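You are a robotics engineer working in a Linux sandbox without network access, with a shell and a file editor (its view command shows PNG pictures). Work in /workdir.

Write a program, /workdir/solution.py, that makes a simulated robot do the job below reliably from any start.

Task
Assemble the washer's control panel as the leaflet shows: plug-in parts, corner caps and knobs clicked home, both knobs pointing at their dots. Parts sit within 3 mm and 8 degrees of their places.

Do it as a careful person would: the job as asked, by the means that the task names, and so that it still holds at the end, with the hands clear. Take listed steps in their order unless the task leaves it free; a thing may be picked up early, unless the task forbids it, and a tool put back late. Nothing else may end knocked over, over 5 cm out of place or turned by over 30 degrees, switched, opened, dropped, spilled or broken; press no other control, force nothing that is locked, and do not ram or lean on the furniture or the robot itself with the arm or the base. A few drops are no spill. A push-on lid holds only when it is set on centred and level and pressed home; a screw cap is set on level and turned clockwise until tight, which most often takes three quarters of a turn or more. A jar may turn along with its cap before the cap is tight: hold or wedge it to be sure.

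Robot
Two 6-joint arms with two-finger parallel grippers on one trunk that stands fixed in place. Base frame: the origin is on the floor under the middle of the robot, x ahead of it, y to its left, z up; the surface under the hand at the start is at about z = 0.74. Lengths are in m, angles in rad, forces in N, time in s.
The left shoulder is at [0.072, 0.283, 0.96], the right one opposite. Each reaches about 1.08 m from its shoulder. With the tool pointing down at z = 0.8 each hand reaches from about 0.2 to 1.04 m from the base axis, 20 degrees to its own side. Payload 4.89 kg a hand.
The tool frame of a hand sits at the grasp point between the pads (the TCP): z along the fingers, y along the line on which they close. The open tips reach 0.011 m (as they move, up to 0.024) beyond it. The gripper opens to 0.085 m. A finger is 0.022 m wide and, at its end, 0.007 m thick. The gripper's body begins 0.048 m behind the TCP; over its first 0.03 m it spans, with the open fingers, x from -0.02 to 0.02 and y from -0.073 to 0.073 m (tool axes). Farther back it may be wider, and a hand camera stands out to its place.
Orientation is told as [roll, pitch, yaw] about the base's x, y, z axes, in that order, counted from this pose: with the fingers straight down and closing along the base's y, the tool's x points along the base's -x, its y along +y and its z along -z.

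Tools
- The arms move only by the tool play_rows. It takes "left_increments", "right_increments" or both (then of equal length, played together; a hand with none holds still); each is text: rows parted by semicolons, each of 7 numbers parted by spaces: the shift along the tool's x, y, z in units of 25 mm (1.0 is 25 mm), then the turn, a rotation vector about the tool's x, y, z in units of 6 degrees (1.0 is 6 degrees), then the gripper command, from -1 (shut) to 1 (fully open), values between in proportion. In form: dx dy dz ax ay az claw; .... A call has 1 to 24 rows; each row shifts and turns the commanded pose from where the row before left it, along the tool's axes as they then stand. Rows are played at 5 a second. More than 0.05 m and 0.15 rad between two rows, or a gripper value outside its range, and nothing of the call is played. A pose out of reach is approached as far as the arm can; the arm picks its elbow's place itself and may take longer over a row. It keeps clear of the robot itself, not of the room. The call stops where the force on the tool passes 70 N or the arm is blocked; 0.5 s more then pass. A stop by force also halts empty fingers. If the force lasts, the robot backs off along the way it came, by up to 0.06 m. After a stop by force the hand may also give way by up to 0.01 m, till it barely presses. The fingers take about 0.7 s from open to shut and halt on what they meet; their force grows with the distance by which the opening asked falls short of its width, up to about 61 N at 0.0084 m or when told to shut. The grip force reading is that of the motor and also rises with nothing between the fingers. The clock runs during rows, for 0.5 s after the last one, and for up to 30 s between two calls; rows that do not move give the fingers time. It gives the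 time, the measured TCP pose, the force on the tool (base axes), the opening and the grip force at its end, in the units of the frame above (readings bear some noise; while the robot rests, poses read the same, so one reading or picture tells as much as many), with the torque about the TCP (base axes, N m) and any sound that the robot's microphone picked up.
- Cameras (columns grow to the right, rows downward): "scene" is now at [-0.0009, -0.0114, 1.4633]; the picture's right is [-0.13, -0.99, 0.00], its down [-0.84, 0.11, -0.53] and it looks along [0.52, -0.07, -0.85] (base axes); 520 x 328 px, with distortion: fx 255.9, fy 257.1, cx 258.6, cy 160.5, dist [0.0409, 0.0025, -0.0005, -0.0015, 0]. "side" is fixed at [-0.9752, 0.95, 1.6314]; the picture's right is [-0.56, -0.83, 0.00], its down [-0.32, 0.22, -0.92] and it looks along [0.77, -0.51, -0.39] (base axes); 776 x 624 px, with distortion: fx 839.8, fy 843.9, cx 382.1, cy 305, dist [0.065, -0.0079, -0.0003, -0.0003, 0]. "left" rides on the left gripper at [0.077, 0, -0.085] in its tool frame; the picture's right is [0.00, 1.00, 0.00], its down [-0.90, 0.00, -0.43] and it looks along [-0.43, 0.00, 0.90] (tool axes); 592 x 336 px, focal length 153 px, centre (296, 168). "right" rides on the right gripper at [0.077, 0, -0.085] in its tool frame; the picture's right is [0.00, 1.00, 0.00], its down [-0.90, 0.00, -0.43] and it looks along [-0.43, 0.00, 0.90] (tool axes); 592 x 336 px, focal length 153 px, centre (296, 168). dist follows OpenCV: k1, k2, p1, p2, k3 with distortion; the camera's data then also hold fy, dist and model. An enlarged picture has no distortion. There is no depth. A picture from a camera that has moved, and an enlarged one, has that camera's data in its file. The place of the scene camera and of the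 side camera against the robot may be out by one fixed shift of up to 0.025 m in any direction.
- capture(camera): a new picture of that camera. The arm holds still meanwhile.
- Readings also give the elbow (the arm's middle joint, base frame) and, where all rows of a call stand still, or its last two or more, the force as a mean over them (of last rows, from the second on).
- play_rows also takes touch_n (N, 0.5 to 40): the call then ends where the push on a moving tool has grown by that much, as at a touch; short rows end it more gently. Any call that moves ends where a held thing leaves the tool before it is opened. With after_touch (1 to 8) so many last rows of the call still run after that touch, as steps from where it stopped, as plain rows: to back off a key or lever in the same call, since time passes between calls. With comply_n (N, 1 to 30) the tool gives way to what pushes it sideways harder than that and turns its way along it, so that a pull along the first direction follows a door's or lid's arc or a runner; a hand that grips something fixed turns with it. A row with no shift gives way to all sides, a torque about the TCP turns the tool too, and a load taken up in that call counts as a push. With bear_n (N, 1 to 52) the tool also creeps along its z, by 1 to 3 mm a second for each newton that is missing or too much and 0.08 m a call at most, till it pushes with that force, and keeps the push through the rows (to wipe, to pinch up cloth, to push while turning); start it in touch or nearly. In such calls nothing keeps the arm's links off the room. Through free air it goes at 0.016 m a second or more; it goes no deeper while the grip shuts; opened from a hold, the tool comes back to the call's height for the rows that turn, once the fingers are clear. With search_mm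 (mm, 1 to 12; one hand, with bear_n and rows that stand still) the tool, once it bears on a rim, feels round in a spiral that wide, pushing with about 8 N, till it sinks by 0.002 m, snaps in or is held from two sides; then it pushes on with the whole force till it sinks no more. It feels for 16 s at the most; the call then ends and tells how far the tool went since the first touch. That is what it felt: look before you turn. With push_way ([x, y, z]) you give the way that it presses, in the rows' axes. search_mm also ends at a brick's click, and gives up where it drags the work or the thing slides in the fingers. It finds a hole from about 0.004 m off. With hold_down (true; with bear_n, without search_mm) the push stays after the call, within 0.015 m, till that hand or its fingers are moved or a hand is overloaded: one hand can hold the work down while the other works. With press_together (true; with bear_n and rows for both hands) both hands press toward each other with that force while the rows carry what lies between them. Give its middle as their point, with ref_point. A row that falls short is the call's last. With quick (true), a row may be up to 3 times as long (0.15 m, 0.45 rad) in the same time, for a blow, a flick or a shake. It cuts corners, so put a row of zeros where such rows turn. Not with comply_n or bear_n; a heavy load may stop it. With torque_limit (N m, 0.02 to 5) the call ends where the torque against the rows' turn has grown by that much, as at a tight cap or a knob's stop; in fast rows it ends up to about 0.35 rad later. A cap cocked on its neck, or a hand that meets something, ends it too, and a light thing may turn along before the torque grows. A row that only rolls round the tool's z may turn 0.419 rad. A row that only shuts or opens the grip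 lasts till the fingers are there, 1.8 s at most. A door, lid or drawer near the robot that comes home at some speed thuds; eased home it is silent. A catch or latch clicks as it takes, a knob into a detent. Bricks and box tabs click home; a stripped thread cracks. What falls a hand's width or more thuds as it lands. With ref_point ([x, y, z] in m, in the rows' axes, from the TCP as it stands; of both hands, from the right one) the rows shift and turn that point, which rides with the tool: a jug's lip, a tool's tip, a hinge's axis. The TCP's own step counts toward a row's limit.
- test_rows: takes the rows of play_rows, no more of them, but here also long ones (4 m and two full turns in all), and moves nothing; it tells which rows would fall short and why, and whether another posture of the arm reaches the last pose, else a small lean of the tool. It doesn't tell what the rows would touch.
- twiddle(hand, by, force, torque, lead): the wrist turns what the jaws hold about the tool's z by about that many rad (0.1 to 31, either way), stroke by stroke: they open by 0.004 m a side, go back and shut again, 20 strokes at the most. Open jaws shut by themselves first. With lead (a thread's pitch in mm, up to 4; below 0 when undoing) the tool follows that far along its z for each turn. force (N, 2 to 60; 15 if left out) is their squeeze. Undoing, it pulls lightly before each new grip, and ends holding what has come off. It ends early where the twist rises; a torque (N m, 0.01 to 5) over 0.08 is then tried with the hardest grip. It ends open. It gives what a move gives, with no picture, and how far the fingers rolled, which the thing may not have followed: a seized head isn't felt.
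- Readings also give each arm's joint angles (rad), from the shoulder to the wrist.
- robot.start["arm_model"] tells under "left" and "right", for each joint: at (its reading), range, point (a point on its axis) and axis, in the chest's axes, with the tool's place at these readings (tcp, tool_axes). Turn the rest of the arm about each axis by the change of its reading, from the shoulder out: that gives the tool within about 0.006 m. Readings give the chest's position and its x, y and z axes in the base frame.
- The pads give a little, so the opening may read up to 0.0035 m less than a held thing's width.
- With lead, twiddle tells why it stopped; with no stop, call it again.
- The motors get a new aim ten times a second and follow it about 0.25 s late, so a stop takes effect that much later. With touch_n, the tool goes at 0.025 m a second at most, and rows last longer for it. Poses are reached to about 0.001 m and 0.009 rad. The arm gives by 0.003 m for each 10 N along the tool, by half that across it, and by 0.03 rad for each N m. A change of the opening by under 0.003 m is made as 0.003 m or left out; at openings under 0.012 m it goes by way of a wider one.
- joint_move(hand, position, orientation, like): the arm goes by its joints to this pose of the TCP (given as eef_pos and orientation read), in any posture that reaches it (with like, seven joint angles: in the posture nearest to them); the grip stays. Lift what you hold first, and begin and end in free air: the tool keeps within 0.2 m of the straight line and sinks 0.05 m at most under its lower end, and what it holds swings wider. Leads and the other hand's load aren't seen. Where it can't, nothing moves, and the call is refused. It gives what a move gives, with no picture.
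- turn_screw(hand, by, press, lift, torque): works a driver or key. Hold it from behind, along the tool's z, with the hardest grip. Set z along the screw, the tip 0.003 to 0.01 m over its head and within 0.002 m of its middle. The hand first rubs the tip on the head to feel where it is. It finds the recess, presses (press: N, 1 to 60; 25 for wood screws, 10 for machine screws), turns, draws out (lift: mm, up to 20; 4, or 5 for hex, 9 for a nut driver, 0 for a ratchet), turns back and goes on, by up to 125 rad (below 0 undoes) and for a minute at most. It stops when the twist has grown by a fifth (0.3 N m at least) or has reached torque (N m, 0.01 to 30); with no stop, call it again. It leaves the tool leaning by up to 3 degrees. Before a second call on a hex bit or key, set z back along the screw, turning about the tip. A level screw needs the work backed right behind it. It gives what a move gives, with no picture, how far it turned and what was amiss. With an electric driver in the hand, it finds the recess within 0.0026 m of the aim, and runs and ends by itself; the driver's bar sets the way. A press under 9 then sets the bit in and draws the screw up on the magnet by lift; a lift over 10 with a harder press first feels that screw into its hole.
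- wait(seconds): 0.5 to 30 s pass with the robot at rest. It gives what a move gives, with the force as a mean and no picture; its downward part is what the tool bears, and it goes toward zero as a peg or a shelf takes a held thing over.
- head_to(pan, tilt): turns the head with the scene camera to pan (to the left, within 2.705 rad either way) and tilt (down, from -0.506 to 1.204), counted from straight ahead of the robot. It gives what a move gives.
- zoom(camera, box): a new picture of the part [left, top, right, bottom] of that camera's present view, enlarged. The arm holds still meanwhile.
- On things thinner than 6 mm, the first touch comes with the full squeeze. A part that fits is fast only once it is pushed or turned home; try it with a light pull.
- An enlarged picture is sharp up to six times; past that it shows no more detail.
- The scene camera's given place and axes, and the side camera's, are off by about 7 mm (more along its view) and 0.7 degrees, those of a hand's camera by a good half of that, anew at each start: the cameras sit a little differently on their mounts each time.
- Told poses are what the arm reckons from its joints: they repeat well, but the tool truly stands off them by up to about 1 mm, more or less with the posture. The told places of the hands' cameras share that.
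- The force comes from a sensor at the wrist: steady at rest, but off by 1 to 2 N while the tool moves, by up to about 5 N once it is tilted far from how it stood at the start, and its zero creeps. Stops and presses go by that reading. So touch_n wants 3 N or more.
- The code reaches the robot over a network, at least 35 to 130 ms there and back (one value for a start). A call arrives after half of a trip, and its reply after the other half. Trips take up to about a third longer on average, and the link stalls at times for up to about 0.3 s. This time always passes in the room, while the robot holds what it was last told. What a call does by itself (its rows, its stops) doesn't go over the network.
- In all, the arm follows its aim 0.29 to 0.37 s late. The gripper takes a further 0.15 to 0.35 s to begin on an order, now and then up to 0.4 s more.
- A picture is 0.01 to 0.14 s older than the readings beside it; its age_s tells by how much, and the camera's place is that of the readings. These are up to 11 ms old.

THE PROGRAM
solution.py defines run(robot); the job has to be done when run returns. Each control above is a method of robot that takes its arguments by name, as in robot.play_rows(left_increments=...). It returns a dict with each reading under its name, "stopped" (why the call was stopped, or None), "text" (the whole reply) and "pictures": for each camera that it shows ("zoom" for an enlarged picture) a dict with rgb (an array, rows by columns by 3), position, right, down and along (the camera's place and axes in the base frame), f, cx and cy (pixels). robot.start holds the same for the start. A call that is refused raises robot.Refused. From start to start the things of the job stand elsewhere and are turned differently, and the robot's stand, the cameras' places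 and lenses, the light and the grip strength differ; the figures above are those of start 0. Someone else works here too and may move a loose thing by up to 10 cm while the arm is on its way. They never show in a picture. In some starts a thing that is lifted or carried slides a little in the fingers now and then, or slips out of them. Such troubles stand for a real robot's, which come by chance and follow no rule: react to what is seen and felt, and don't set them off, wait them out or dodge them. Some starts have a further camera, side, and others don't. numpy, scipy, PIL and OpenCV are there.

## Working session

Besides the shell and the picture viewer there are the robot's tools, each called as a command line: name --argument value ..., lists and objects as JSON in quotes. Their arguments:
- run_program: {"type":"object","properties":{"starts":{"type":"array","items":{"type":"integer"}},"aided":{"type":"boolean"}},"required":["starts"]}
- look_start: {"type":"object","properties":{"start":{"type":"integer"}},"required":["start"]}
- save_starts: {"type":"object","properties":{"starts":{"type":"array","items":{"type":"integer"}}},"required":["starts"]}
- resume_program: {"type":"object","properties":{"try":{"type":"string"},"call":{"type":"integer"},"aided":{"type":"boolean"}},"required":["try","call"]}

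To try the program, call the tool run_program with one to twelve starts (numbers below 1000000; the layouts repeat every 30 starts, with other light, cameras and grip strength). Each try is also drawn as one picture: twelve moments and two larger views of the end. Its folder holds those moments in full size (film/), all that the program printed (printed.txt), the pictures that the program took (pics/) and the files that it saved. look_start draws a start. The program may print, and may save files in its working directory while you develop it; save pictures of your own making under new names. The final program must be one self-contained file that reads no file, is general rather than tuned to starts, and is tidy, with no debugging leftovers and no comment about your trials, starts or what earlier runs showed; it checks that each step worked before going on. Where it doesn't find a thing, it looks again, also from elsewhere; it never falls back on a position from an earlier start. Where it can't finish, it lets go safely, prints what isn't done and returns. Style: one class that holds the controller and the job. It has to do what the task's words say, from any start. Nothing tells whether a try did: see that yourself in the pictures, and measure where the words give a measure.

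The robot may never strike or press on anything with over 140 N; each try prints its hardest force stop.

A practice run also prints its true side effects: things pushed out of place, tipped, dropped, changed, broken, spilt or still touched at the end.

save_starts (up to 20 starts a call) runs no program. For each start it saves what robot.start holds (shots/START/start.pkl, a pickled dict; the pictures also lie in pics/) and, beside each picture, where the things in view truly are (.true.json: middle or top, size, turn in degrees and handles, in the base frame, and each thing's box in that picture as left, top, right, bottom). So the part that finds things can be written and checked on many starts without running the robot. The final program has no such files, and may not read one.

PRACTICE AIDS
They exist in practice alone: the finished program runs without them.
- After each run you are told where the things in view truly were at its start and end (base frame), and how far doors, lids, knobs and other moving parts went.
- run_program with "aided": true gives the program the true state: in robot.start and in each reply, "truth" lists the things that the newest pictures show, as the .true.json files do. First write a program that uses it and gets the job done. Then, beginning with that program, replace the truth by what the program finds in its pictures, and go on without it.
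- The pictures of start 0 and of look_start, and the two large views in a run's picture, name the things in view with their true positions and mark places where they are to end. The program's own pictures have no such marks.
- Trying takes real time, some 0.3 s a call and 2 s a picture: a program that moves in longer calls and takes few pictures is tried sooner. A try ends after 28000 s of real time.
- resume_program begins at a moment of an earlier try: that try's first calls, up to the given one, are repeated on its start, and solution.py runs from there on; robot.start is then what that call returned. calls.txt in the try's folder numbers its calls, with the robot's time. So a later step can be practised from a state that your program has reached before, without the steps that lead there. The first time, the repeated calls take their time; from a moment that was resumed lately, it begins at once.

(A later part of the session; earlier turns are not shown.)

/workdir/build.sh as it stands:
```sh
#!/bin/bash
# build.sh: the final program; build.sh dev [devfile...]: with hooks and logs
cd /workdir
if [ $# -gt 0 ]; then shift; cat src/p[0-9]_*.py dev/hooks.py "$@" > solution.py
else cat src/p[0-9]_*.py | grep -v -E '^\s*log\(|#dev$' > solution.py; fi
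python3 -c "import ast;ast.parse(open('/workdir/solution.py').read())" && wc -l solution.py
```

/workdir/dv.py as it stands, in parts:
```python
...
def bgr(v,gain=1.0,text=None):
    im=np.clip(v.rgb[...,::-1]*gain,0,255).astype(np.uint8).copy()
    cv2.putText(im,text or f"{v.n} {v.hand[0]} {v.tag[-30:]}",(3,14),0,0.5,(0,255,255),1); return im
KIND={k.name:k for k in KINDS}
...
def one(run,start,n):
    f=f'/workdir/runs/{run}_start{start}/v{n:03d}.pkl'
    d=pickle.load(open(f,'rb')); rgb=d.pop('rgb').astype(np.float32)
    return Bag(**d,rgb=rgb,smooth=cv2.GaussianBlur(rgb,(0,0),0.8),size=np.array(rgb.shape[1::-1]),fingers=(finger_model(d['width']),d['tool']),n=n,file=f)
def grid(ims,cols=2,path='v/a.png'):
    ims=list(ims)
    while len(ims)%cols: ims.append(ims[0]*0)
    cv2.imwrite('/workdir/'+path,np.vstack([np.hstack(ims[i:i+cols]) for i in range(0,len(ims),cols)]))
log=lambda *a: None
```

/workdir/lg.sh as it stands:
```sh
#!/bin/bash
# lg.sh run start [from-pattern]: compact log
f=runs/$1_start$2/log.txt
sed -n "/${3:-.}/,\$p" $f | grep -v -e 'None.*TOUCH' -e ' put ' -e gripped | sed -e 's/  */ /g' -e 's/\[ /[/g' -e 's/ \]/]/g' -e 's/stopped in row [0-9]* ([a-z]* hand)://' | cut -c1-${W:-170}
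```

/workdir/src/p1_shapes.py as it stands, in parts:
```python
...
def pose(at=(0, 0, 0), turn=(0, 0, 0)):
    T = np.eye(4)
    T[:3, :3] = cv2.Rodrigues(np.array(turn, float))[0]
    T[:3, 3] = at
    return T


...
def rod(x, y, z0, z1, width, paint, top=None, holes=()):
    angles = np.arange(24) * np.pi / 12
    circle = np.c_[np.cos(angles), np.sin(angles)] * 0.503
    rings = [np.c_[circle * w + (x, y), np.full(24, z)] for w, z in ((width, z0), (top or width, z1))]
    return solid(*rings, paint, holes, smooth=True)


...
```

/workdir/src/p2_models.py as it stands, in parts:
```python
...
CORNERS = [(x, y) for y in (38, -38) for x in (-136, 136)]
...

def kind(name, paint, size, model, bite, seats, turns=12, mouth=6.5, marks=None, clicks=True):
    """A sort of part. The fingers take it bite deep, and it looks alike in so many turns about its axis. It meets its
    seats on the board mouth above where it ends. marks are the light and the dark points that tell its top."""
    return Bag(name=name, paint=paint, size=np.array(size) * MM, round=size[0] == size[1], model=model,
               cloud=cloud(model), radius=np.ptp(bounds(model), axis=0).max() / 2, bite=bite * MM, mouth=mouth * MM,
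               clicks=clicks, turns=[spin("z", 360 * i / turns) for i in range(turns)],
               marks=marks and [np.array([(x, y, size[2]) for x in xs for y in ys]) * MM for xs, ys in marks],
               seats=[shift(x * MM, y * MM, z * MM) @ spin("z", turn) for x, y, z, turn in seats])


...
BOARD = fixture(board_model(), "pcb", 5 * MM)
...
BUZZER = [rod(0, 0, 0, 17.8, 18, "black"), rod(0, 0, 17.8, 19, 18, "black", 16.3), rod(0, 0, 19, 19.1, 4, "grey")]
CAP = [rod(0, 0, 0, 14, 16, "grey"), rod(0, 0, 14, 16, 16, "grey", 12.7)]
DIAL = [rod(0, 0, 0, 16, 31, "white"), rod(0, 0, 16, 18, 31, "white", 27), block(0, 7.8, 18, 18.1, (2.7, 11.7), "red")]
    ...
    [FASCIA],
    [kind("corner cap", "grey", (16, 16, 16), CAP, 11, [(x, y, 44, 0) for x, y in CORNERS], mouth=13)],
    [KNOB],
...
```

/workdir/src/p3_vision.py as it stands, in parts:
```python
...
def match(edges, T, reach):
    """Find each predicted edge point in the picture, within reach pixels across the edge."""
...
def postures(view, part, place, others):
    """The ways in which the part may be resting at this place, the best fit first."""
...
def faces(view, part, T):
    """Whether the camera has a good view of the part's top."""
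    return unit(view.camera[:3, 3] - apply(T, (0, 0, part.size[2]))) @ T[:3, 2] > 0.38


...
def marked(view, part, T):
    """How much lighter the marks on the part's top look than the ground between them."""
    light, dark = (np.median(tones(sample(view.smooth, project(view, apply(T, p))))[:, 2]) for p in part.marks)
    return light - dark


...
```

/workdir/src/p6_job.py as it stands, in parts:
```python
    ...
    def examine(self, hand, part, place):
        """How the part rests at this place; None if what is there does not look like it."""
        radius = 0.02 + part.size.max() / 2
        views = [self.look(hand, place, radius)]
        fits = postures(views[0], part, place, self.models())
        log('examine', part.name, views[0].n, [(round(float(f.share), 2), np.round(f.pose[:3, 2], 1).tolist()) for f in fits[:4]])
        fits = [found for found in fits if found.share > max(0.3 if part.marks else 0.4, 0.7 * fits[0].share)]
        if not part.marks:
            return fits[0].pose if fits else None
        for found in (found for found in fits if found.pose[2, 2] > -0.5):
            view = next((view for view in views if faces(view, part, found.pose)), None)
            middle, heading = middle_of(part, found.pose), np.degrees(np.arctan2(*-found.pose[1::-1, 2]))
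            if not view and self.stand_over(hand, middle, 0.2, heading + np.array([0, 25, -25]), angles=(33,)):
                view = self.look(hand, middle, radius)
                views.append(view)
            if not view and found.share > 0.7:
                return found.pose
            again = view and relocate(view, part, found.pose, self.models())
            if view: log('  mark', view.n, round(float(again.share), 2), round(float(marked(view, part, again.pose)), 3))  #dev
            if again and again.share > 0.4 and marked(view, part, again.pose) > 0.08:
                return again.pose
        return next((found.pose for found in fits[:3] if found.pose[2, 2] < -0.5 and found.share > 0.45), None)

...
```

```bash
cd /workdir && cat src/p3_vision.py
```

```text
# ---------------------------------------------------------------- predicting what a camera sees


def project(view, points, camera=None):
    camera = view.camera if camera is None else camera
    local = (points - camera[:3, 3]) @ camera[:3, :3]
    return local[..., :2] / np.maximum(local[..., 2:], 1e-3) * view.f + view.centre


def rays(view, pixels):
    pixels = np.asarray(pixels, float)
    return unit(np.concatenate([(pixels - view.centre) / view.f, np.ones(pixels.shape[:-1] + (1,))], -1)
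                @ view.camera[:3, :3].T)


def on_plane(view, pixels, z):
    way, eye = rays(view, pixels), view.camera[:3, 3]
    return eye + way * ((z - eye[2]) / np.minimum(way[..., 2:], -1e-3))


def in_frame(view, pixels, margin=3):
    return ((pixels >= margin) & (pixels <= view.size - 1 - margin)).all(-1)


def span(body, eye, ways):
    """Where rays enter and leave a convex solid, and through which faces."""
    rate = ways @ body.normals.T
    rate[np.abs(rate) < 1e-9] = 1e-9
    reach = (body.offsets - body.normals @ eye) / rate
    entries, exits = np.where(rate < 0, reach, -np.inf), np.where(rate > 0, reach, np.inf)
    return entries.max(1), exits.min(1), entries.argmax(1), exits.argmin(1)


def cast(scene, eye, ways):
    """Distance, shaded colour and index in scene (-1: the table) of what each ray meets first."""
    depth = np.where(ways[:, 2] < -1e-3, (TABLE_Z - 0.5 * MM - eye[2]) / np.minimum(ways[:, 2], -1e-3), 9.0)
    colour = np.tile(np.array(PAINT["table"], float), (len(ways), 1))
    owner = np.full(len(ways), -1)
    for index, (model, T) in enumerate(scene):
        start, local = apply(inverse(T), eye), ways @ T[:3, :3]
        for body in model:
            to_middle = body.middle - start
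            near = np.flatnonzero(to_middle @ to_middle - (local @ to_middle) ** 2 < body.radius ** 2)
            if not len(near):
                continue
            enter, leave, face, _ = span(body, start, local[near])
            normal = body.normals[face]
            for hole in body.holes:
                first, last, _, wall = span(hole, start, local[near])
                within = (first <= enter + 1e-6) & (enter < last)
                enter = np.where(within, last + 2e-6, enter)
                normal[within] = -hole.normals[wall[within]]
            hit = (enter < leave) & (enter > 0) & (enter < depth[near])
            depth[near[hit]], owner[near[hit]] = enter[hit], index
            colour[near[hit]] = body.colour * (0.6 + 0.4 * (normal[hit] @ T[2, :3]))[:, None]
    return depth, colour, owner


def segments(body, eye):
    """The creases of a solid and, if it is round, the two lines of its outline."""
    facing = body.normals[:-2] @ eye > body.offsets[:-2]
    upright = facing != np.roll(facing, 1) if body.smooth else np.ones(len(facing), bool)
    return (np.vstack([body.lower, body.upper, body.lower[upright]]),
            np.vstack([np.roll(body.lower, -1, 0), np.roll(body.upper, -1, 0), body.upper[upright]]))


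def tones(rgb):
    """Colours as two hue values and a weak brightness value, so that shadows count for little."""
    mix = np.array([[0.71, -0.71, 0.0], [0.41, 0.41, -0.82], [0.2, 0.2, 0.2]], np.float32)
    return np.log(np.asarray(rgb, np.float32) + 10.0) @ mix.T


def outline(view, model, T, others=(), spacing=5.0):
    """Points on the model's visible edges, each with its direction in the picture and the contrast expected."""
    eye = view.camera[:3, 3]
    local_eye = apply(inverse(T), eye)
    lines = [segments(b, local_eye) for body in model for b in (body, *body.holes)]
    a, b = np.vstack([line[0] for line in lines]), np.vstack([line[1] for line in lines])
    run = project(view, apply(T, b)) - project(view, apply(T, a))
    length = np.minimum(np.linalg.norm(run, axis=1), 1500.0)
    ends = np.cumsum(length)
    marks = np.arange(spacing / 2, ends[-1], spacing)
    k = np.searchsorted(ends, marks)
    points = b[k] + (a[k] - b[k]) * ((ends[k] - marks) / length[k])[:, None]
    pixels = project(view, apply(T, points))
    keep = in_frame(view, pixels)
    points, pixels, normals = points[keep], pixels[keep], unit(run[k[keep]])[:, ::-1] * (1, -1)
    depth, colour, owner = (x.reshape(3, len(points), *x.shape[1:]) for x in cast(
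        [(model, T), view.fingers, *others], eye, rays(view, np.vstack([pixels, pixels - 1.5 * normals, pixels + 1.5 * normals]))))
    contrast = tones(colour[2]) - tones(colour[1])
    strength = np.linalg.norm(contrast, axis=1)
    distance = np.linalg.norm(apply(T, points) - eye, axis=1)
    keep = (depth[0] > distance - 0.4 * MM) & (strength > 0.1) & (owner == 0).any(0)
    keep &= ~((owner > 0) & (depth < distance - 3 * MM)).any(0)
    return Bag(view=view, points=points[keep], normals=normals[keep], contrast=unit(contrast[keep]),
               strength=strength[keep])


# ---------------------------------------------------------------- fitting models to pictures


def sample(image, pixels):
    pixels = np.asarray(pixels, np.float32)
    flat = pixels.reshape(-1, 2)
    rows = np.vstack([flat, np.zeros((-len(flat) % 256 + 256, 2), np.float32)]).reshape(-1, 256, 2)
    values = cv2.remap(image, rows, None, cv2.INTER_LINEAR, borderMode=cv2.BORDER_REPLICATE)
    return values.reshape(-1, *image.shape[2:])[:len(flat)].reshape(*pixels.shape[:-1], *image.shape[2:])


def match(edges, T, reach):
    """Find each predicted edge point in the picture, within reach pixels across the edge."""
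    view, steps = edges.view, np.arange(-reach - 3, reach + 4)
    pixels = project(view, apply(T, edges.points))
    across = pixels[:, None] + steps[:, None] * edges.normals[:, None]
    along = 1.5 * edges.normals[:, None, ::-1] * (1, -1)
    profile = sum(sample(view.smooth, across + side * along) for side in (-1, 0, 1)) / 3
    toned = tones(profile)
    score = np.einsum("nkc,nc->nk", toned[:, 4:] - toned[:, :-4], edges.contrast)[:, 1:-1]
    slope = np.linalg.norm(profile[:, 2:] - profile[:, :-2], axis=2)[:, 1:-1]
    before, peak, after = slope[:, :-2], slope[:, 1:-1], slope[:, 2:]
    score = np.where((peak >= before) & (peak > after), score / np.minimum(edges.strength, 0.6)[:, None], 0.0)
    best = (np.minimum(score, 0.8) * (1 - 0.4 * (steps[3:-3] / reach) ** 2)).argmax(1)
    rows = np.arange(len(best))
    before, peak, after = before[rows, best], peak[rows, best], after[rows, best]
    offset = steps[3:-3][best] + np.clip((after - before) / (4 * peak - 2 * before - 2 * after + 1e-6), -0.5, 0.5)
    edges.found = pixels + offset[:, None] * edges.normals
    edges.weight = np.clip((score[rows, best] - 0.1) / 0.3, 0.0, 1.0)
    return edges


def misses(edges, T, camera=None):
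    return ((project(edges.view, apply(T, edges.points), camera) - edges.found) * edges.normals).sum(1)


def solve(residuals, weight, leeway, scale):
    """Robust least squares from zero; leeway is how far each unknown is expected to be from it."""
    leeway = np.asarray(leeway, float)
    x, free = np.zeros(len(leeway)), np.flatnonzero(leeway > 0)
    for _ in range(2):
        r = residuals(x)
        J = np.array([(residuals(x + 1e-5 * np.eye(len(x))[i]) - r) / 1e-5 for i in free]).T
        step = np.zeros(len(free))
        for _ in range(6):
            w = weight / (1 + ((r + J @ step) / scale) ** 2) ** 2
            step = -np.linalg.solve(J.T @ (J * w[:, None]) + np.diag(leeway[free] ** -2),
                                    J.T @ (w * r) + x[free] * leeway[free] ** -2)
        x[free] += step
    return x


FLAT, FREE = (0.01, 0.01, 0, 0, 0, 0.2), (0.003, 0.003, 0.003, 0.1, 0.1, 0.1)
SHARE = attrgetter("share")


def fit(views, model, T, others=(), leeway=FLAT, reaches=(8, 5, 3), axes=np.eye(3)):
    """Settle the model on its edges; gives its pose, the share of the edges that agree and their number."""
    def moved(x):
        return nudged(T, np.r_[axes @ x[:3], axes @ x[3:]])

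    share, count = 0.0, 0
    for reach in reaches:
        sets = [match(e, T, reach) for e in (outline(v, model, T, others) for v in views) if len(e.points)]
        count = sum(len(e.points) for e in sets)
        if count < 12:
            return Bag(pose=T, share=0.0, count=count)
        weight = np.concatenate([e.weight for e in sets])
        T = moved(solve(lambda x: np.concatenate([misses(e, moved(x)) for e in sets]), weight, leeway, reach / 2))
        share = np.mean((np.abs(np.concatenate([misses(e, T) for e in sets])) < 1.3) * weight)
    return Bag(pose=T, share=share, count=count)


def sweep(view, model, poses, others=(), radius=0.01):
    """Slide the model over the table round each of the poses; gives (score, pose) for each, the best first."""
    pixel = np.linalg.norm(poses[0][:3, 3] - view.camera[:3, 3]) / view.f
    step = max(2.0 * pixel, radius / 12)
    toned = tones(cv2.GaussianBlur(view.rgb, (0, 0), 0.6 * step / pixel))
    slopes = [cv2.Sobel(toned, cv2.CV_32F, *order) * (0.3 * step / pixel) for order in ((1, 0), (0, 1))]
    line = np.arange(-np.ceil(radius / step), np.ceil(radius / step) + 1) * step
    grid = np.array([(x, y, 0.0) for x in line for y in line])
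    results = []
    for T in poses:
        edges = outline(view, model, T, others, spacing=6.0)
        if len(edges.points) < 10:
            results.append((0.0, T))
            continue
        some = slice(None, None, len(edges.points) // 250 + 1)
        pixels = project(view, apply(T, edges.points[some]) + grid[:, None])
        score = sum((sample(slope, pixels) * edges.contrast[some]).sum(2) * edges.normals[some, i]
                    for i, slope in enumerate(slopes))
        score = (np.clip(score / np.minimum(edges.strength[some], 0.6), -0.3, 1.0) * in_frame(view, pixels, 0)).mean(1)
        results.append((score.max(), shift(*grid[score.argmax()]) @ T))
    return sorted(results, key=lambda result: -result[0])


def refit(view, model, T, others, leeway=FLAT):
    """Fit a model that is near the pose T; if it does not settle well, slide it about first."""
    found = fit([view], model, T, others, leeway)
    if found.share < 0.55:
        turns = [nudged(T, np.radians([0, 0, 0, 0, 0, a])) for a in range(-4, 5)]
        again = fit([view], model, sweep(view, model, turns, others, 0.012)[0][1], others, leeway)
        return again if again.share > found.share + 0.05 else found
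    return found


# ---------------------------------------------------------------- finding things on the table


def top_view(view, z, pixel=1.5 * MM, reach=0.45):
    """The picture laid out on a level plane: its colours, where they are valid, and each cell's place."""
    eye = view.camera[:3, 3]
    line = np.arange(-1, 1, pixel / min(reach, 1.2 * (eye[2] - z))) * min(reach, 1.2 * (eye[2] - z))
    places = np.stack(np.meshgrid(eye[0] + line, eye[1] + line, [z], indexing="ij"), -1)[:, :, 0]
    pixels = project(view, places)
    return sample(view.smooth, pixels), in_frame(view, pixels, 1), places


def find_plate(view, thing, z=TABLE_Z):
    """The board or the fascia, with its foot at the height z, by the large patch of its colour."""
    colours, valid, places = top_view(view, z + 0.008, 3 * MM)
    toned = tones(colours)[..., :2]
    table, own = tones(PAINT["table"])[:2], tones(PAINT[thing.paint])[:2]
    mask = valid & (np.linalg.norm(toned - own, axis=2) < np.linalg.norm(toned - table, axis=2))
    mask = cv2.morphologyEx(mask.astype(np.uint8), cv2.MORPH_CLOSE, np.ones((5, 5), np.uint8))
    count, labels = cv2.connectedComponents(cv2.morphologyEx(mask, cv2.MORPH_OPEN, np.ones((5, 5), np.uint8)))
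    best = Bag(pose=None, share=0.0)
    for label in range(1, count):
        patch = places[labels == label][:, :2].astype(np.float32)
        (x, y), sides, heading = cv2.minAreaRect(patch)
        if 0.18 < max(sides) < 0.38 and 0.05 < min(sides) < 0.16:
            heading += 90 * (sides[0] < sides[1])
            poses = [shift(x, y, z) @ spin("z", heading + half + a) for half in (0, 180) for a in range(-6, 7, 2)]
            for _, guess in sweep(view, thing.model, poses, radius=0.012 + abs(0.3 - max(sides)) / 2)[:3]:
                found = fit([view], thing.model, guess, reaches=(5, 3, 3))
                best = found if found.share > best.share and found.count > 100 else best
    return best


def find_leaflet(view, near):
    poses = [shift(*near) @ spin("z", heading) for heading in range(-114, -65, 6)]
    guess = sweep(view, LEAFLET.model, poses, radius=0.2)[0][1]
    guess = sweep(view, LEAFLET.model, [guess @ spin("z", a) for a in range(-6, 7, 2)], radius=0.03)[0][1]
    return fit([view], LEAFLET.model, guess, reaches=(8, 5, 3))


def blobs(view, scene):
    """What stands out from the table where the things of the scene do not hide it, and a test of whether a place
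    was in plain view."""
    pixel = 1.5 * MM
    colours, valid, places = top_view(view, TABLE_Z + 0.012, pixel)
    eye, origin, hidden = view.camera[:3, 3], places[0, 0], np.zeros(valid.shape, np.uint8)
    for model, T in scene:
        for body in model:
            way = apply(T, np.vstack([body.lower, body.upper])) - eye
            shadow = (eye + way * (origin - eye)[2] / np.minimum(way[:, 2:], -0.02) - origin) / pixel
            cv2.fillConvexPoly(hidden, cv2.convexHull(np.int32(shadow[:, 1::-1].round())), 1)
    plain = cv2.erode(np.uint8(valid), np.ones((25, 25), np.uint8), borderValue=0) & (1 - hidden)
    plain &= (np.linalg.norm((places - eye)[..., :2], axis=2) < 0.72 * (eye - origin)[2]) & (places[..., 0] > 0.2)
    valid &= cv2.dilate(hidden, np.ones((5, 5), np.uint8)) == 0

    def in_view(place):
        return bool(plain[tuple(np.clip(np.int32((place - origin)[:2] / pixel), 0, np.array(plain.shape) - 1))])

    if valid.sum() < 500:
        return [], lambda place: False
    toned = tones(colours)
    toned -= np.median(toned[valid], axis=0)
    coarse = np.uint8(np.clip((toned * valid[..., None])[::2, ::2] * 100 + 128, 0, 255))
    ground = cv2.resize(cv2.medianBlur(coarse, 33), valid.shape[::-1]) / 100 - 1.28
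    contrast = np.linalg.norm((toned - ground) * (1, 1, 0.5), axis=2) * valid
    mask = cv2.morphologyEx(np.uint8(contrast > 0.19), cv2.MORPH_CLOSE, np.ones((3, 3), np.uint8))
    count, labels, stats, _ = cv2.connectedComponentsWithStats(
        cv2.morphologyEx(mask, cv2.MORPH_OPEN, np.ones((3, 3), np.uint8)))
    found = []
    for label in range(1, count):
        if stats[label, 4] * pixel ** 2 > 90e-6 and stats[label, 2:4].max() * pixel < 0.12:
            within = labels == label
            core = within & (contrast >= np.median(contrast[within]))
            rim = places[within & (cv2.erode(np.uint8(within), np.ones((3, 3), np.uint8)) == 0)][::3]
            found.append(Bag(place=places[within].mean(0), area=within.sum() * pixel ** 2,
                             tone=np.median(toned[core], axis=0) + tones(PAINT["table"]),
                             cloud=np.vstack([rim + z * UP for z in (-0.008, 0.006, 0.02)])))
    return [blob for blob in found if in_view(blob.place)], in_view


def usual_area(part):
    length, width, height = part.size
    return length * (width + height) * (0.59 if part.round else 0.78)


def unlikeness(blob, part):
    """How far a blob's colour and size are from a part's."""
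    own = tones(PAINT[part.paint])
    leeway = 0.1 + 0.1 * np.linalg.norm(own[:2])
    return np.hypot(np.linalg.norm((blob.tone - own) / (leeway, leeway, 0.2)), np.log(blob.area / usual_area(part)) / 0.35)


def postures(view, part, place, others):
    """The ways in which the part may be resting at this place, the best fit first."""
    flare = np.degrees((np.ptp(part.cloud[:, 0]) - part.size[0]) / 2 / part.size[2])
    sides = [spin("x", 0), spin("x", 180), spin("x", 90 + flare)] + ([] if part.round else [spin("y", 90)])
    fits = []
    for side in sides:
        standing = abs(side[2, 2]) > 0.5
        span_of_turns = 360 / len(part.turns) if standing else 360
        headings = [0] if span_of_turns < 45 else np.arange(0, span_of_turns, 10)
        poses = [resting(part, spin("z", a) @ side, place) for a in headings]
        guesses = sweep(view, part.model, poses, others, max(0.014, 0.85 * part.radius))
        tried = []
        for score, guess in guesses[:8]:
            if score > 0.6 * guesses[0][0] and all(np.trace(T[:3, :3].T @ guess[:3, :3]) < 2.7 for T in tried):
                tried.append(guess)
                fits.append(fit([view], part.model, guess, others, leeway_of(part, guess)))
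    return sorted(fits, key=SHARE, reverse=True)


def leeway_of(part, T):
    """How far a part that rests near the pose T may be from it; turns that change nothing are left out."""
    return FLAT[:5] + (FLAT[5] * (len(part.turns) < 12 or abs(T[2, 2]) < 0.9),)


def faces(view, part, T):
    """Whether the camera has a good view of the part's top."""
    return unit(view.camera[:3, 3] - apply(T, (0, 0, part.size[2]))) @ T[:3, 2] > 0.38


def relocate(view, part, T, others):
    """The fit of a part that rests near T. The display's digits look alike, so its fit may be out by one of them."""
    found = refit(view, part.model, T, others, leeway_of(part, T))
    slips = (-DIGIT_PITCH, DIGIT_PITCH) if part is DISPLAY and faces(view, part, T) else ()
    return max([found] + [fit([view], part.model, found.pose @ shift(x * MM), others) for x in slips], key=SHARE)


def marked(view, part, T):
    """How much lighter the marks on the part's top look than the ground between them."""
    light, dark = (np.median(tones(sample(view.smooth, project(view, apply(T, p))))[:, 2]) for p in part.marks)
    return light - dark


def pointing(view, T, others):
    """The fit of a knob that stands near T and may point anywhere."""
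    turns = [T @ spin("z", angle) for angle in range(0, 360, 3)]
    scores = ndimage.gaussian_filter1d([marked(view, KNOB, turn) for turn in turns], 2, mode="wrap")
    return fit([view], KNOB.model, turns[scores.argmax()], others, (0.002, 0.002, 0.001, 0, 0, 0.2), (14, 8, 4, 3))


# ---------------------------------------------------------------- portraits of the board and the fascia


def seating(views, part, T, others):
    """The fit of a part that should be in its seat at T, but may stand higher. Portraits of the plate that holds it
    are first lined up by that plate."""
    leeway = FREE
    if part is not FASCIA:
        views = [Bag(**{**vars(view), "camera": views[-1].plate @ inverse(view.plate) @ view.camera}) for view in views]
        leeway = (0.0002, 0.0002, 0.004, 0, 0, leeway_of(part, T)[5])
    fits = [fit(views, part.model, shift(z=z) @ T, others, leeway, (4, 3, 3)) for z in np.linspace(0, part.mouth, 4)]
    return max(fits, key=lambda found: found.share / (0.8 if found is fits[0] else 1))


def novelty(before, after, paint, ground):
    """For each pixel of a plate's later portrait: 1 where something of this paint has come onto the ground, else -1."""
    places = on_plane(after, np.stack(np.meshgrid(*map(np.arange, after.size)), -1), after.plate[2, 3] + 0.015)
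    old = tones(sample(before.smooth, project(before, apply(before.plate @ inverse(after.plate), places)))) * (1, 1, 1.5)
    new = tones(cv2.GaussianBlur(after.rgb, (0, 0), 1.1)) * (1, 1, 1.5)
    new -= np.median(new - old, axis=(0, 1))
    gap = np.linalg.norm(np.maximum(np.maximum(cv2.erode(old, None) - new, new - cv2.dilate(old, None)), 0), axis=2)
    own, other, table = (np.linalg.norm((new - tones(PAINT[name]))[..., :2], axis=2) for name in (paint, ground, "table"))
    return np.float32(np.clip(gap * (own < np.minimum(other + 0.2, table + 0.1)) / 0.12 - 1, -1, 1))


def likeness(view, paint):
    """For each pixel: 1 where it looks more like this paint than like the table and the board, else -1."""
    own, *others = (np.linalg.norm(tones(view.smooth) - tones(PAINT[name]), axis=2) for name in (paint, "table", "pcb", "cream"))
    return np.float32(np.clip((np.min(others, axis=0) - own) / 0.1, -1, 1))


def support(views, points):
    """How strongly the pictures' evidence speaks for something being at each of the points."""
    pixels = [project(view, points) for view in views]
    return sum(sample(view.evidence, at) * in_frame(view, at, 0) for view, at in zip(views, pixels)) / len(views)


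def newcomer(views, plate, part):
    """Where the part has come to lie on or against the plate, or None."""
    step = 3 * MM
    places = apply(plate, np.moveaxis(np.mgrid[-60:61, -28:29, 2:27], 0, -1) * step)
    score = ndimage.gaussian_filter(support(views, places), 0.3 * np.sort(part.size)[1] / step, mode="constant", cval=-1)
    log('newcomer', round(float(score.max()), 2))
    if score.max() < 0.15:
        return None
    patches = ndimage.label(score > 0.5 * score.max())[0]
    return places[patches == patches.flat[score.argmax()]].mean(0)


def crease_field(view, blur):
    """The direction of the picture's edges, as a vector at twice their angle."""
    gx, gy = (cv2.Sobel(tones(view.smooth), cv2.CV_32F, *order) for order in ((1, 0), (0, 1)))
    field = np.dstack([(gy * gy - gx * gx).sum(2), -2 * (gx * gy).sum(2)])
    return cv2.GaussianBlur(field / (np.linalg.norm(field, axis=2, keepdims=True) + 0.08), (0, 0), blur)


def creases(body, spacing):
    """Points along a solid's edges, as rows of: place, direction, and the normals of the two faces that meet there;
    and which of them lie on the flank of a round solid."""
    sides, count = body.normals[:-2], len(body.lower)
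    a = np.vstack([body.lower, body.upper, body.lower])
    run = np.vstack([np.roll(body.lower, -1, 0), np.roll(body.upper, -1, 0), body.upper]) - a
    others = np.vstack([[-UP] * count, [UP] * count, np.roll(sides, 1, 0)])
    length = np.linalg.norm(run, axis=1)
    marks = np.arange(spacing / 2, length.sum(), spacing)
    k = np.searchsorted(length.cumsum(), marks)
    places = a[k] + run[k] * (1 - (length.cumsum()[k] - marks) / length[k])[:, None]
    return np.stack([places, unit(run[k]), np.tile(sides, (3, 1))[k], others[k]], 1), body.smooth & (k >= 2 * count)


def swarm(merit, turns, places, radius, jolts, random):
    """Guessed poses whose best tenth breeds the next round, with ever smaller jolts; gives the best first."""
    for size in jolts:
        kept = np.repeat(np.argsort(-merit(turns.as_matrix(), places, size))[:len(places) // 10], 10)
        jolt = random.normal(0, size, (2, *places.shape)) * (np.arange(len(places)) % 10 > 0)[:, None]
        turns, places = Rotation.from_rotvec(jolt[0] / radius) * turns[kept], places[kept] + 0.7 * jolt[1]
    return np.array([pose(at, turn) for at, turn in zip(places[::10], turns[::10].as_rotvec())])


def tumble_search(part, middle, portraits, views, random):
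    """Likely poses of a part that may lie any way up (the fascia: face up) near this middle: those that fill what is
    new in the portraits and have their edges where the views show edges."""
    bodies = [body for body in part.model if np.ptp(bounds([body])[:, 2]) > 2.5 * MM]
    centre, spread = bounds(bodies).mean(0), max(4 * MM, 0.2 * part.radius)
    edges, flank = map(np.concatenate, zip(*(creases(body, 0.3 * part.radius) for body in bodies)))
    edges[:, 0] -= centre
    inside = 0.85 * (random.permutation(part.cloud)[:80] - centre)

    def merit(R, places, blur):
        points, ways, *normals = edges.transpose(1, 0, 2)[:, None] @ R.transpose(0, 2, 1)
        points, filling = points + places[:, None], inside @ R.transpose(0, 2, 1) + places[:, None]
        score = 0.3 * len(views) * support(portraits, filling).mean(1)
        for view in views:
            eye, pixels = view.camera[:3, 3], project(view, points)
            one, other = ((normal * (eye - points)).sum(2) > 0 for normal in normals)
            shown = (one != other) | (one & ~flank)
            x, y = np.moveaxis(unit(project(view, points + MM * ways) - pixels), 2, 0)
            sigma = blur * view.f / np.linalg.norm(middle - eye)
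            field = sample(crease_field(view, sigma), pixels) * (1 + sigma / 2)
            score += ((field[..., 0] * (x * x - y * y) + field[..., 1] * 2 * x * y) * shown).sum(1) / shown.sum(1)
        return score

    turns = Rotation.from_quat(random.normal(size=(3000, 4)) * ((0.1, 0.1, 1, 1) if part is FASCIA else 1))
    best = swarm(merit, turns, random.normal(middle, spread, (3000, 3)), part.radius,
                 np.geomspace(0.7 * spread, 0.1 * spread, 14), random)[0]
    flips = Rotation.create_group("C2" if part is FASCIA else "D2" if part.round else "O").as_rotvec()
    return [best @ pose(turn=flip) @ shift(*-centre) for flip in flips]
```

```bash
cd /workdir && cat dv.py | head -60; ./lg.sh 025 65 "DROP corner" | cut -c1-200 | head -70
```

```text
# offline helpers
import sys, pickle, glob
exec(open('/workdir/src/p1_shapes.py').read())
import os
if os.path.exists('/workdir/src/p2_models.py'): exec(open('/workdir/src/p2_models.py').read())
exec(open('/workdir/src/p3_vision.py').read())
exec(open('/workdir/src/p4_arm.py').read())
from pk import load, show
from mont import mont
def mkview(p, mount=np.zeros(6), gain=1.0):
    C=np.eye(4); C[:3,:3]=Rotation.from_matrix(np.array([p['right'],p['down'],p['along']]).T).as_matrix(); C[:3,3]=p['position']
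    rgb=p['rgb'].astype(np.float32)*np.float32(gain)
    return Bag(fingers=([],np.eye(4)),tool=C@inverse(LENS),told=C,camera=C@pose(mount[:3],mount[3:6]),f=p['f'],centre=np.array([p['cx'],p['cy']])-0.5,rgb=rgb,smooth=cv2.GaussianBlur(rgb,(0,0),0.8),size=np.array(rgb.shape[1::-1]))
def draw(view, items, k=2, gain=1.3):
    im=cv2.resize(np.clip(view.rgb[...,::-1]*gain,0,255).astype(np.uint8),None,fx=k,fy=k,interpolation=cv2.INTER_CUBIC)
    for model,T,others in items:
        e=outline(view,model,T,others,4.0)
        if not len(e.points): continue
        match(e,T,3); ok=(np.abs(misses(e,T))<1.3)&(e.weight>0.5)
        for p,o in zip(project(view,apply(T,e.points)),ok):
            cv2.circle(im,tuple(np.int32(((p+0.5)*k-0.5)*16)),14,(0,255,0) if o else (255,0,255),-1,cv2.LINE_AA,4)
    return im
def views(run, start=None):
    out=[]
    for f in sorted(glob.glob(f'/workdir/runs/{run}_start{start if start is not None else "*"}/v[0-9]*.pkl')):
        d=pickle.load(open(f,'rb')); rgb=d.pop('rgb').astype(np.float32)
        out.append(Bag(**d,rgb=rgb,smooth=cv2.GaussianBlur(rgb,(0,0),0.8),size=np.array(rgb.shape[1::-1]),fingers=(finger_model(d['width']),d['tool']),n=int(f[-7:-4]),file=f))
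    return out
def bgr(v,gain=1.0,text=None):
    im=np.clip(v.rgb[...,::-1]*gain,0,255).astype(np.uint8).copy()
    cv2.putText(im,text or f"{v.n} {v.hand[0]} {v.tag[-30:]}",(3,14),0,0.5,(0,255,255),1); return im
KIND={k.name:k for k in KINDS}
def showT(T): return '%s %s' % (np.round(T[:3, 3] * 1000, 1), np.round(np.degrees(turn_of(T)), 1))
def load_job(run, start, n):
    """A job object (without a robot) as it stood at view n."""
    g = {}
    exec(open('/workdir/solution.py').read(), g)
    g['log'] = lambda *a: print(*a)
    class R: Refused = Exception
    job = g['restore'](R(), f'{run}_start{start}', n)
    return g, job
def one(run,start,n):
    f=f'/workdir/runs/{run}_start{start}/v{n:03d}.pkl'
    d=pickle.load(open(f,'rb')); rgb=d.pop('rgb').astype(np.float32)
    return Bag(**d,rgb=rgb,smooth=cv2.GaussianBlur(rgb,(0,0),0.8),size=np.array(rgb.shape[1::-1]),fingers=(finger_model(d['width']),d['tool']),n=n,file=f)
def grid(ims,cols=2,path='v/a.png'):
    ims=list(ims)
    while len(ims)%cols: ims.append(ims[0]*0)
    cv2.imwrite('/workdir/'+path,np.vstack([np.hstack(ims[i:i+cols]) for i in range(0,len(ims),cols)]))
log=lambda *a: None
1092.4 c667 DROP corner cap [503.9 263.4 820.8] [0.2 1. -6.8] on board [-235.1 31.5 80.8] [-0.6 0.9 80.2]
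1093.7 c668 TROUBLE corner cap it slipped out of the fingers
1110.7 c681 newcomer -0.02
1114.1 c684 examine corner cap 245 [(0.93, [0.0, 0.0, 1.0]), (0.83, [0.0, -0.0, -1.0]), (0.43, [-0.3, -1.0, -0.0]), (0.31, [1.0, -0.2, -0.0])]
1114.1 c684 PLAN corner cap plumb left [535.2 278.2 740.] [0. 0. 0.] -> [515.3 164.5 784.] [0. 0. -27.1] score 12.9 w 16.0 +9.0
1117.9 c686 pick 246 0.47 156 [0.9 0.1 0.] [0. 0. 0.] 0.0252
1122.9 c689 down [0.4 -0.1 -1.1] [0. -0.1 0.2]
1124.7 c691 load 247 [0.61, 0.6, 0.15] 170 [-1.8 0.1 0.] [-0.7 -3.2 -0.]
1127.2 c693 load 248 [0.32, 0.17, 0.14] 169 [0. 0.3 0.2] [-1. 0. -0.]
1127.2 c694 board 249 0.72 288 [0.2 0.5 0.] [0. 0. 0.1]
1128.7 c696 load 250 [0.33, 0.18, 0.1] 160 [-0. 0.2 0.1] [-0.6 0.3 -0.]
1128.7 c696 board 250 0.73 151 [-0.1 -0.1 0.] [0. 0. -0.]
1128.7 c696 off [-0.5 -0.4 16.6] [0.5 0.2 0.3]
1130.0 c698 load 251 [0.37, 0.37, 0.09] 157 [0. 0. -0.] [-0.2 0. -0.]
1130.0 c698 board 251 0.75 149 [0. 0.1 0.] [0. 0. -0.]
1130.0 c698 off [0.4 0.3 16.7] [0.7 0.2 0.3]
1131.4 c700 load 252 [0.32, 0.2, 0.13] 159 [0. 0.1 0.1] [-0.5 0.1 -0.]
1131.4 c700 board 252 0.77 152 [0.1 0.2 0.] [0. 0. 0.]
1131.4 c700 off [0.5 0.2 16.5] [0.8 0.1 0.3]
1132.8 c702 load 253 [0.35, 0.34, 0.06] 160 [-0. 0.1 0.1] [-0.3 0.4 -0.]
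1132.8 c702 board 253 0.76 153 [-0. -0.2 0.] [0. 0. 0.]
1132.8 c702 off [0.5 0.2 16.5] [0.6 0.2 0.2]
1135.9 c704 push 4 [1.4 -0.5 12.6] [0.2 -0.1 0.3] [0.5, 0.2, 1.3] 0.0156
1137.3 c705 push 12 [1.7 -0.5 12.5] [0.2 -0.1 0.3] [0.6, 0.0, 2.2] 0.0156
1139.2 c706 push 20 [2.1 -0. 12.3] [0.2 -0.1 0.3] [0.8, 0.2, 2.3] 0.0156
1139.2 c707 load 254 [0.41, 0.42, 0.42] 144 [1. -0. -0.] [0.4 1.8 0.]
1139.2 c707 board 254 0.73 159 [-0. 0.2 0.] [0. 0. -0.]
1139.2 c707 off [1. -0.4 13.3] [-0.1 1.7 0.2]
1156.7 c708 search ['the left tool went since the first touch: [-0.0007, 0.0037, -0.0001]'] [-2.0, -1.9, 8.4] [-1.9 2.5 12.9] [-0.3 1.8 -0.9]
1158.5 c709 push 20 [-0.8 4.2 12.9] [-0.2 1.7 0.2] [1.0, 0.1, 2.6] 0.0156
1160.8 c712 load 255 [0.35, 0.2, 0.07] 151 [-0. -0.2 -0.4] [0.5 -1. 0.]
1160.8 c712 board 255 0.76 156 [0.2 -0.2 0.] [0. 0. 0.]
1160.8 c712 off [0.1 0.3 18.4] [-0.1 -1.2 0.1]
1162.2 c714 load 256 [0.32, 0.32, 0.08] 156 [-0. -0. -0.] [0.1 -0.1 0.]
1162.2 c714 board 256 0.76 153 [-0.2 0.2 0.] [0. 0. 0.]
1162.2 c714 off [-0.2 0.2 18.4] [-0.3 -0.1 0.1]
1163.9 c715 push 4 [-0.3 0.5 13.4] [-0.4 -0.2 0.1] [0.8, 0.2, 1.4] 0.0156
1165.3 c716 push 12 [0. 0.6 13.4] [-0.4 -0.2 0.1] [1.0, 0.4, 1.5] 0.0156
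1167.2 c717 push 20 [0.8 0.5 13.5] [-0.1 -0.4 0.1] [0.7, 0.2, 1.7] 0.0156
1167.2 c718 load 257 [0.4, 0.4, 0.41] 144 [0.2 0. -0.] [0.2 1.9 -0.]
1167.2 c718 board 257 0.73 153 [-0.1 -0.4 0.] [0. 0. -0.]
1167.2 c718 off [0.4 0.3 13.] [-0.4 1.5 0.]
1184.7 c719 search ['the left tool went since the first touch: [-0.0013, 0.0029, 0.0]'] [-3.2, 0.3, 9.0] [-2.2 2.6 13.] [-0.6 2. -0.8]
1186.5 c720 push 20 [-0.7 3.9 13.1] [-0.7 1.5 0.2] [1.0, 0.2, 2.2] 0.0156
1188.8 c723 load 258 [0.34, 0.17, 0.1] 150 [0. -0.1 -0.7] [0.2 -1.7 0.]
1188.8 c723 board 258 0.78 156 [0. 0.1 0.] [0. 0. -0.]
1188.8 c723 off [-0.8 -0.4 18.3] [-0.5 -1.6 0.1]
1190.2 c725 load 259 [0.37, 0.22, 0.09] 150 [0. -0. -0.1] [-0. -0.2 -0.]
1190.2 c725 board 259 0.77 151 [-0.1 0.3 0.] [0. 0. 0.]
1190.2 c725 off [-0.2 0.3 18.4] [0.1 -0.9 0.1]
1191.5 c727 load 260 [0.36, 0.23, 0.1] 154 [0. 0. 0.] [-0.1 0.1 -0.]
1191.5 c727 board 260 0.75 148 [0. -0.3 0.] [0. 0. -0.]
1191.5 c727 off [-0.8 0.1 18.4] [-0.1 0.6 0.1]
1192.8 c729 load 261 [0.38, 0.37, 0.09] 151 [0. -0. 0.] [0.1 0.2 0.]
1192.8 c729 board 261 0.76 150 [-0.2 0.3 0.] [0. 0. -0.]
1192.8 c729 off [0.3 0.6 18.5] [-0.3 0. 0.1]
1194.7 c730 push 4 [0.7 0.6 13.7] [-0.4 0.1 0.2] [0.8, 0.1, 1.4] 0.0156
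1196.1 c731 push 12 [1. 0.6 13.7] [-0.4 0.1 0.2] [0.5, 0.1, 2.0] 0.0156
1198.0 c732 push 20 [1.1 0.9 13.6] [-0.3 -0.3 0.2] [0.9, 0.1, 1.5] 0.0156
1198.0 c733 load 262 [0.41, 0.41, 0.42] 141 [0.6 -0.3 -0.] [1. 3.1 0.]
1198.0 c733 board 262 0.73 150 [-0. -0.2 0.] [0. 0. -0.]
1198.0 c733 off [0.2 0.4 13.1] [-1.4 2.8 0.]
1215.5 c734 search ['the left tool went since the first touch: [-0.0001, 0.0034, -0.0001]'] [-0.5, -0.9, 8.2] [-1.5 3. 12.9] [-1.4 3.2 -0.9]
1217.3 c735 push 20 [-0.6 3.2 13.1] [-1.3 3.1 0.] [0.5, 0.3, 2.0] 0.0156
1217.3 c735 TROUBLE corner cap it would not go in
1239.3 c750 newcomer -0.02
1242.7 c753 examine corner cap 269 [(0.93, [0.0, 0.0, 1.0]), (0.82, [0.0, -0.0, -1.0]), (0.42, [-0.3, -1.0, -0.0]), (0.3, [-0.9, 0.3, -0.0])]
1242.7 c753 PLAN corner cap plumb left [535.5 278.5 740.] [0. 0. 0.] -> [515.7 164.5 784.] [0. 0. -27.1] score 12.9 w 16.0 +9.0
1246.5 c755 pick 270 0.48 154 [1.1 -0.1 0.] [0. 0. 0.] 0.0248
1251.6 c758 down [0.4 -0.2 -0.3] [0.3 -0. -0.1]
```

```bash
cd /workdir && cat > t20.py <<'E'
from dv import *
ims=[bgr(one('025',65,n),1.3) for n in (245,246,247,248,292,293)]
grid(ims,2)
E
python3 t20.py
```

```text
(no output)
```

View /workdir/v/a.png

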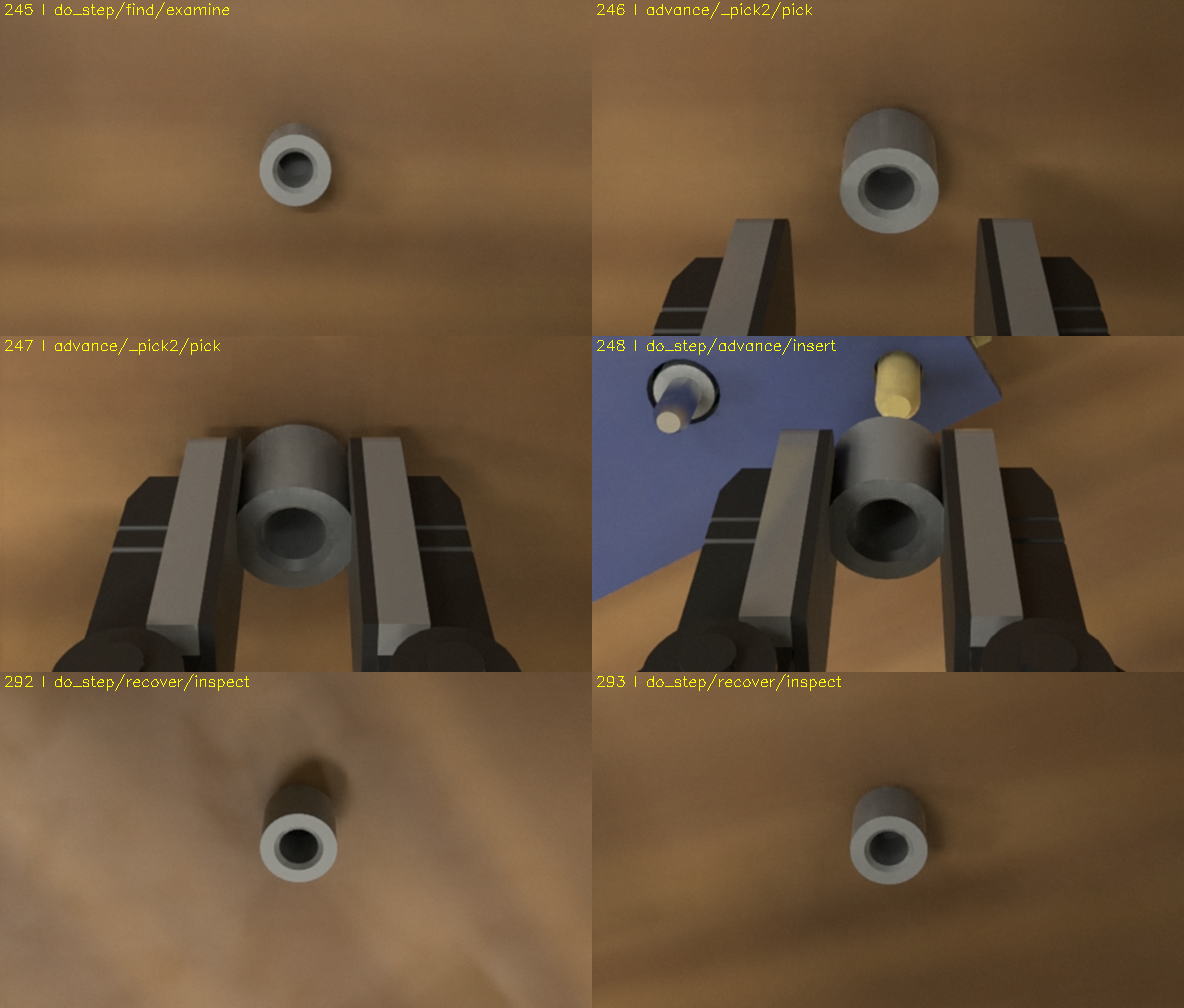

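```bash
cd /workdir && cp -r src src_bak5 && python3 - <<'E'
import re
p='src/p2_models.py'; s=open(p).read()
s=s.replace('''def kind(name, paint, size, model, bite, seats, turns=12, mouth=6.5, marks=None, clicks=True):
    """A sort of part. The fingers take it bite deep, and it looks alike in so many turns about its axis. It meets its
    seats on the board mouth above where it ends. marks are the light and the dark points that tell its top."""''',
'''def kind(name, paint, size, model, bite, seats, turns=12, mouth=6.5, marks=None, contrast=0.08, clicks=True):
    """A sort of part. The fingers take it bite deep, and it looks alike in so many turns about its axis. It meets its
    seats on the board mouth above where it ends. marks are two sets of points that tell its top: the first is lighter
    than the second by contrast at least."""''')
s=s.replace('''               clicks=clicks, turns=[spin''','''               clicks=clicks, contrast=contrast, turns=[spin''')
s=s.replace('''CAP = [rod(0, 0, 0, 14, 16, "grey"), rod(0, 0, 14, 16, 16, "grey", 12.7)]''',
'''CAP = [rod(0, 0, 0, 14, 16, "grey", holes=[rod(0, 0, 0, 1.2, 10.4, "grey", 8), rod(0, 0, 1.2, 13, 8, "grey")]),
       rod(0, 0, 14, 16, 16, "grey", 12.7)]''')
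s=s.replace('''for x, y in CORNERS], mouth=13)],''','''for x, y in CORNERS], mouth=13,
          marks=[((-1, 1), (-1, 1)), ((-4, 4), (-4, 4))], contrast=-0.08)],''')
open(p,'w').write(s)
p='src/p6_job.py'; s=open(p).read()
s=s.replace("marked(view, part, again.pose) > 0.08:","marked(view, part, again.pose) > part.contrast:")
open(p,'w').write(s)
E
cat > t20.py <<'E'
from dv import *
import re
from multiprocessing import Pool
cap=KIND['corner cap']
jobs=[]
for f in sorted(glob.glob('runs/02[045]_start*/log.txt')):
    run,start=re.match(r'runs/(\d+)_start(\d+)',f).groups()
    L=open(f).read().split('\n')
    for i,l in enumerate(L):
        m=re.search(r'examine corner cap (\d+) (.*)',l)
        if m and 'PLAN corner' in L[i+1]:
            p=re.search(r'\[\s*(\S+)\s+(\S+)\s+(\S+)\s*\]',L[i+1])
            jobs.append((run,int(start),int(m.group(1)),np.array([float(x) for x in p.groups()])/1000))
def w(j):
    run,start,n,p=j
    v=one(run,start,n)
    fits=postures(v,cap,p,[(BOARD.model,v.board)])
    return run,start,n,[(round(float(f.share),2),round(float(f.pose[2,2])),faces(v,cap,f.pose),round(float(marked(v,cap,f.pose)),2)) for f in fits[:3]]
with Pool(8) as P:
    R=P.map(w,jobs)
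print(len(R))
for r in R:
    f=r[3][0]
    if f[1]!=1 or abs(f[3])>0.02 or f[0]<0.7 or not f[2]: print(r)
E
time python3 t20.py | sed 's/np.True_/T/g;s/np.False_/F/g'
```

```text
157
('025', 65, 245, [(0.94, 1, T, -0.49), (0.81, -1, F, -0.41), (0.44, 0, F, 0.37)])
('025', 65, 269, [(0.92, 1, T, -0.47), (0.81, -1, F, -0.43), (0.45, 0, F, 0.37)])
('025', 65, 297, [(0.94, 1, T, -0.49), (0.81, -1, F, -0.36), (0.46, 0, F, 0.36)])
('025', 68, 331, [(0.71, 0, F, -0.02), (0.55, 0, F, 0.08), (0.34, 0, F, 0.01)])
('025', 68, 339, [(0.8, 0, F, 0.03), (0.76, 0, F, 0.09), (0.44, 0, F, -0.02)])
('025', 68, 342, [(0.75, 0, F, 0.09), (0.67, 0, F, 0.08), (0.48, 0, F, -0.04)])
('025', 68, 345, [(0.77, 0, F, 0.02), (0.77, 0, F, 0.08), (0.4, 0, F, -0.02)])
('025', 68, 357, [(0.85, 0, F, 0.06), (0.69, 0, F, 0.06), (0.42, 0, F, -0.02)])
('025', 82, 358, [(0.81, 0, F, 0.05), (0.75, 0, F, 0.02), (0.47, 0, F, -0.03)])
('025', 82, 361, [(0.76, 0, F, 0.05), (0.73, 0, F, 0.06), (0.47, 0, F, -0.06)])
('025', 90, 342, [(0.79, 0, F, 0.08), (0.53, 0, F, 0.07), (0.42, 0, F, -0.02)])
real	0m28.916s
user	0m54.920s
sys	0m2.173s
```

```bash
cd /workdir && sed -i 's/contrast=-0.08)/contrast=-0.15)/' src/p2_models.py && for f in src/p*.py; do grep -v -E '^\s*log\(|#dev$' $f | awk -v f=$f 'length>120 {print f": "length": "$0}'; done; ./build.sh; python3 -m pyflakes solution.py 2>&1 | head; python3 -m pycodestyle --version; python3 -m pylint --version
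```

```text
src/p1_shapes.py: 125:         points = points[(points @ hole.normals[:-2].T > hole.offsets[:-2] - 1e-6).any(1) | (points[:, 2] < hole.lower[0, 2])]
src/p2_models.py: 142:     model = [rod(0, 0, 0, 3, 21, paint, holes=[rod(0, 0, 0, 3, 6.6, paint)]), rod(0, 0, 3, 31, 16, paint), rod(0, 0, 31, 33, 16, paint, 12.5)]
src/p3_vision.py: 131:         [(model, T), view.fingers, *others], eye, rays(view, np.vstack([pixels, pixels - 1.5 * normals, pixels + 1.5 * normals]))))
src/p3_vision.py: 123:     return np.hypot(np.linalg.norm((blob.tone - own) / (leeway, leeway, 0.2)), np.log(blob.area / usual_area(part)) / 0.35)
src/p3_vision.py: 121:     old = tones(sample(before.smooth, project(before, apply(before.plate @ inverse(after.plate), places)))) * (1, 1, 1.5)
src/p3_vision.py: 122:     own, other, table = (np.linalg.norm((new - tones(PAINT[name]))[..., :2], axis=2) for name in (paint, ground, "table"))
src/p3_vision.py: 129:     own, *others = (np.linalg.norm(tones(view.smooth) - tones(PAINT[name]), axis=2) for name in (paint, "table", "pcb", "cream"))
src/p3_vision.py: 121:     score = ndimage.gaussian_filter(support(views, places), 0.3 * np.sort(part.size)[1] / step, mode="constant", cval=-1)
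src/p4_arm.py: 124:                           slack=np.clip(gap + 1.5 * MM, 3 * MM, SLACK), margin=-MM, cost=-3 * merit, after=settled(part, T))
src/p5_control.py: 121:                 if len(views) < 3 and any(self.stand_over(hand, T[:3, 3] + aside, 0.25, (0, -30, 30), (12, 24, 33), lean)
src/p6_job.py: 122:                 hand = self.overlook(expected.place + np.r_[self.random.uniform(-0.04, 0.04, 2), 0] * bool(refuted), 0.22)
src/p6_job.py: 128:         found = seating(views, part, board @ seat, self.models(but=thing) + [(thing.model, board @ face)] * (part is not thing))
1667 solution.py
python3.13: No module named pyflakes
python3.13: No module named pycodestyle
python3.13: No module named pylint
```

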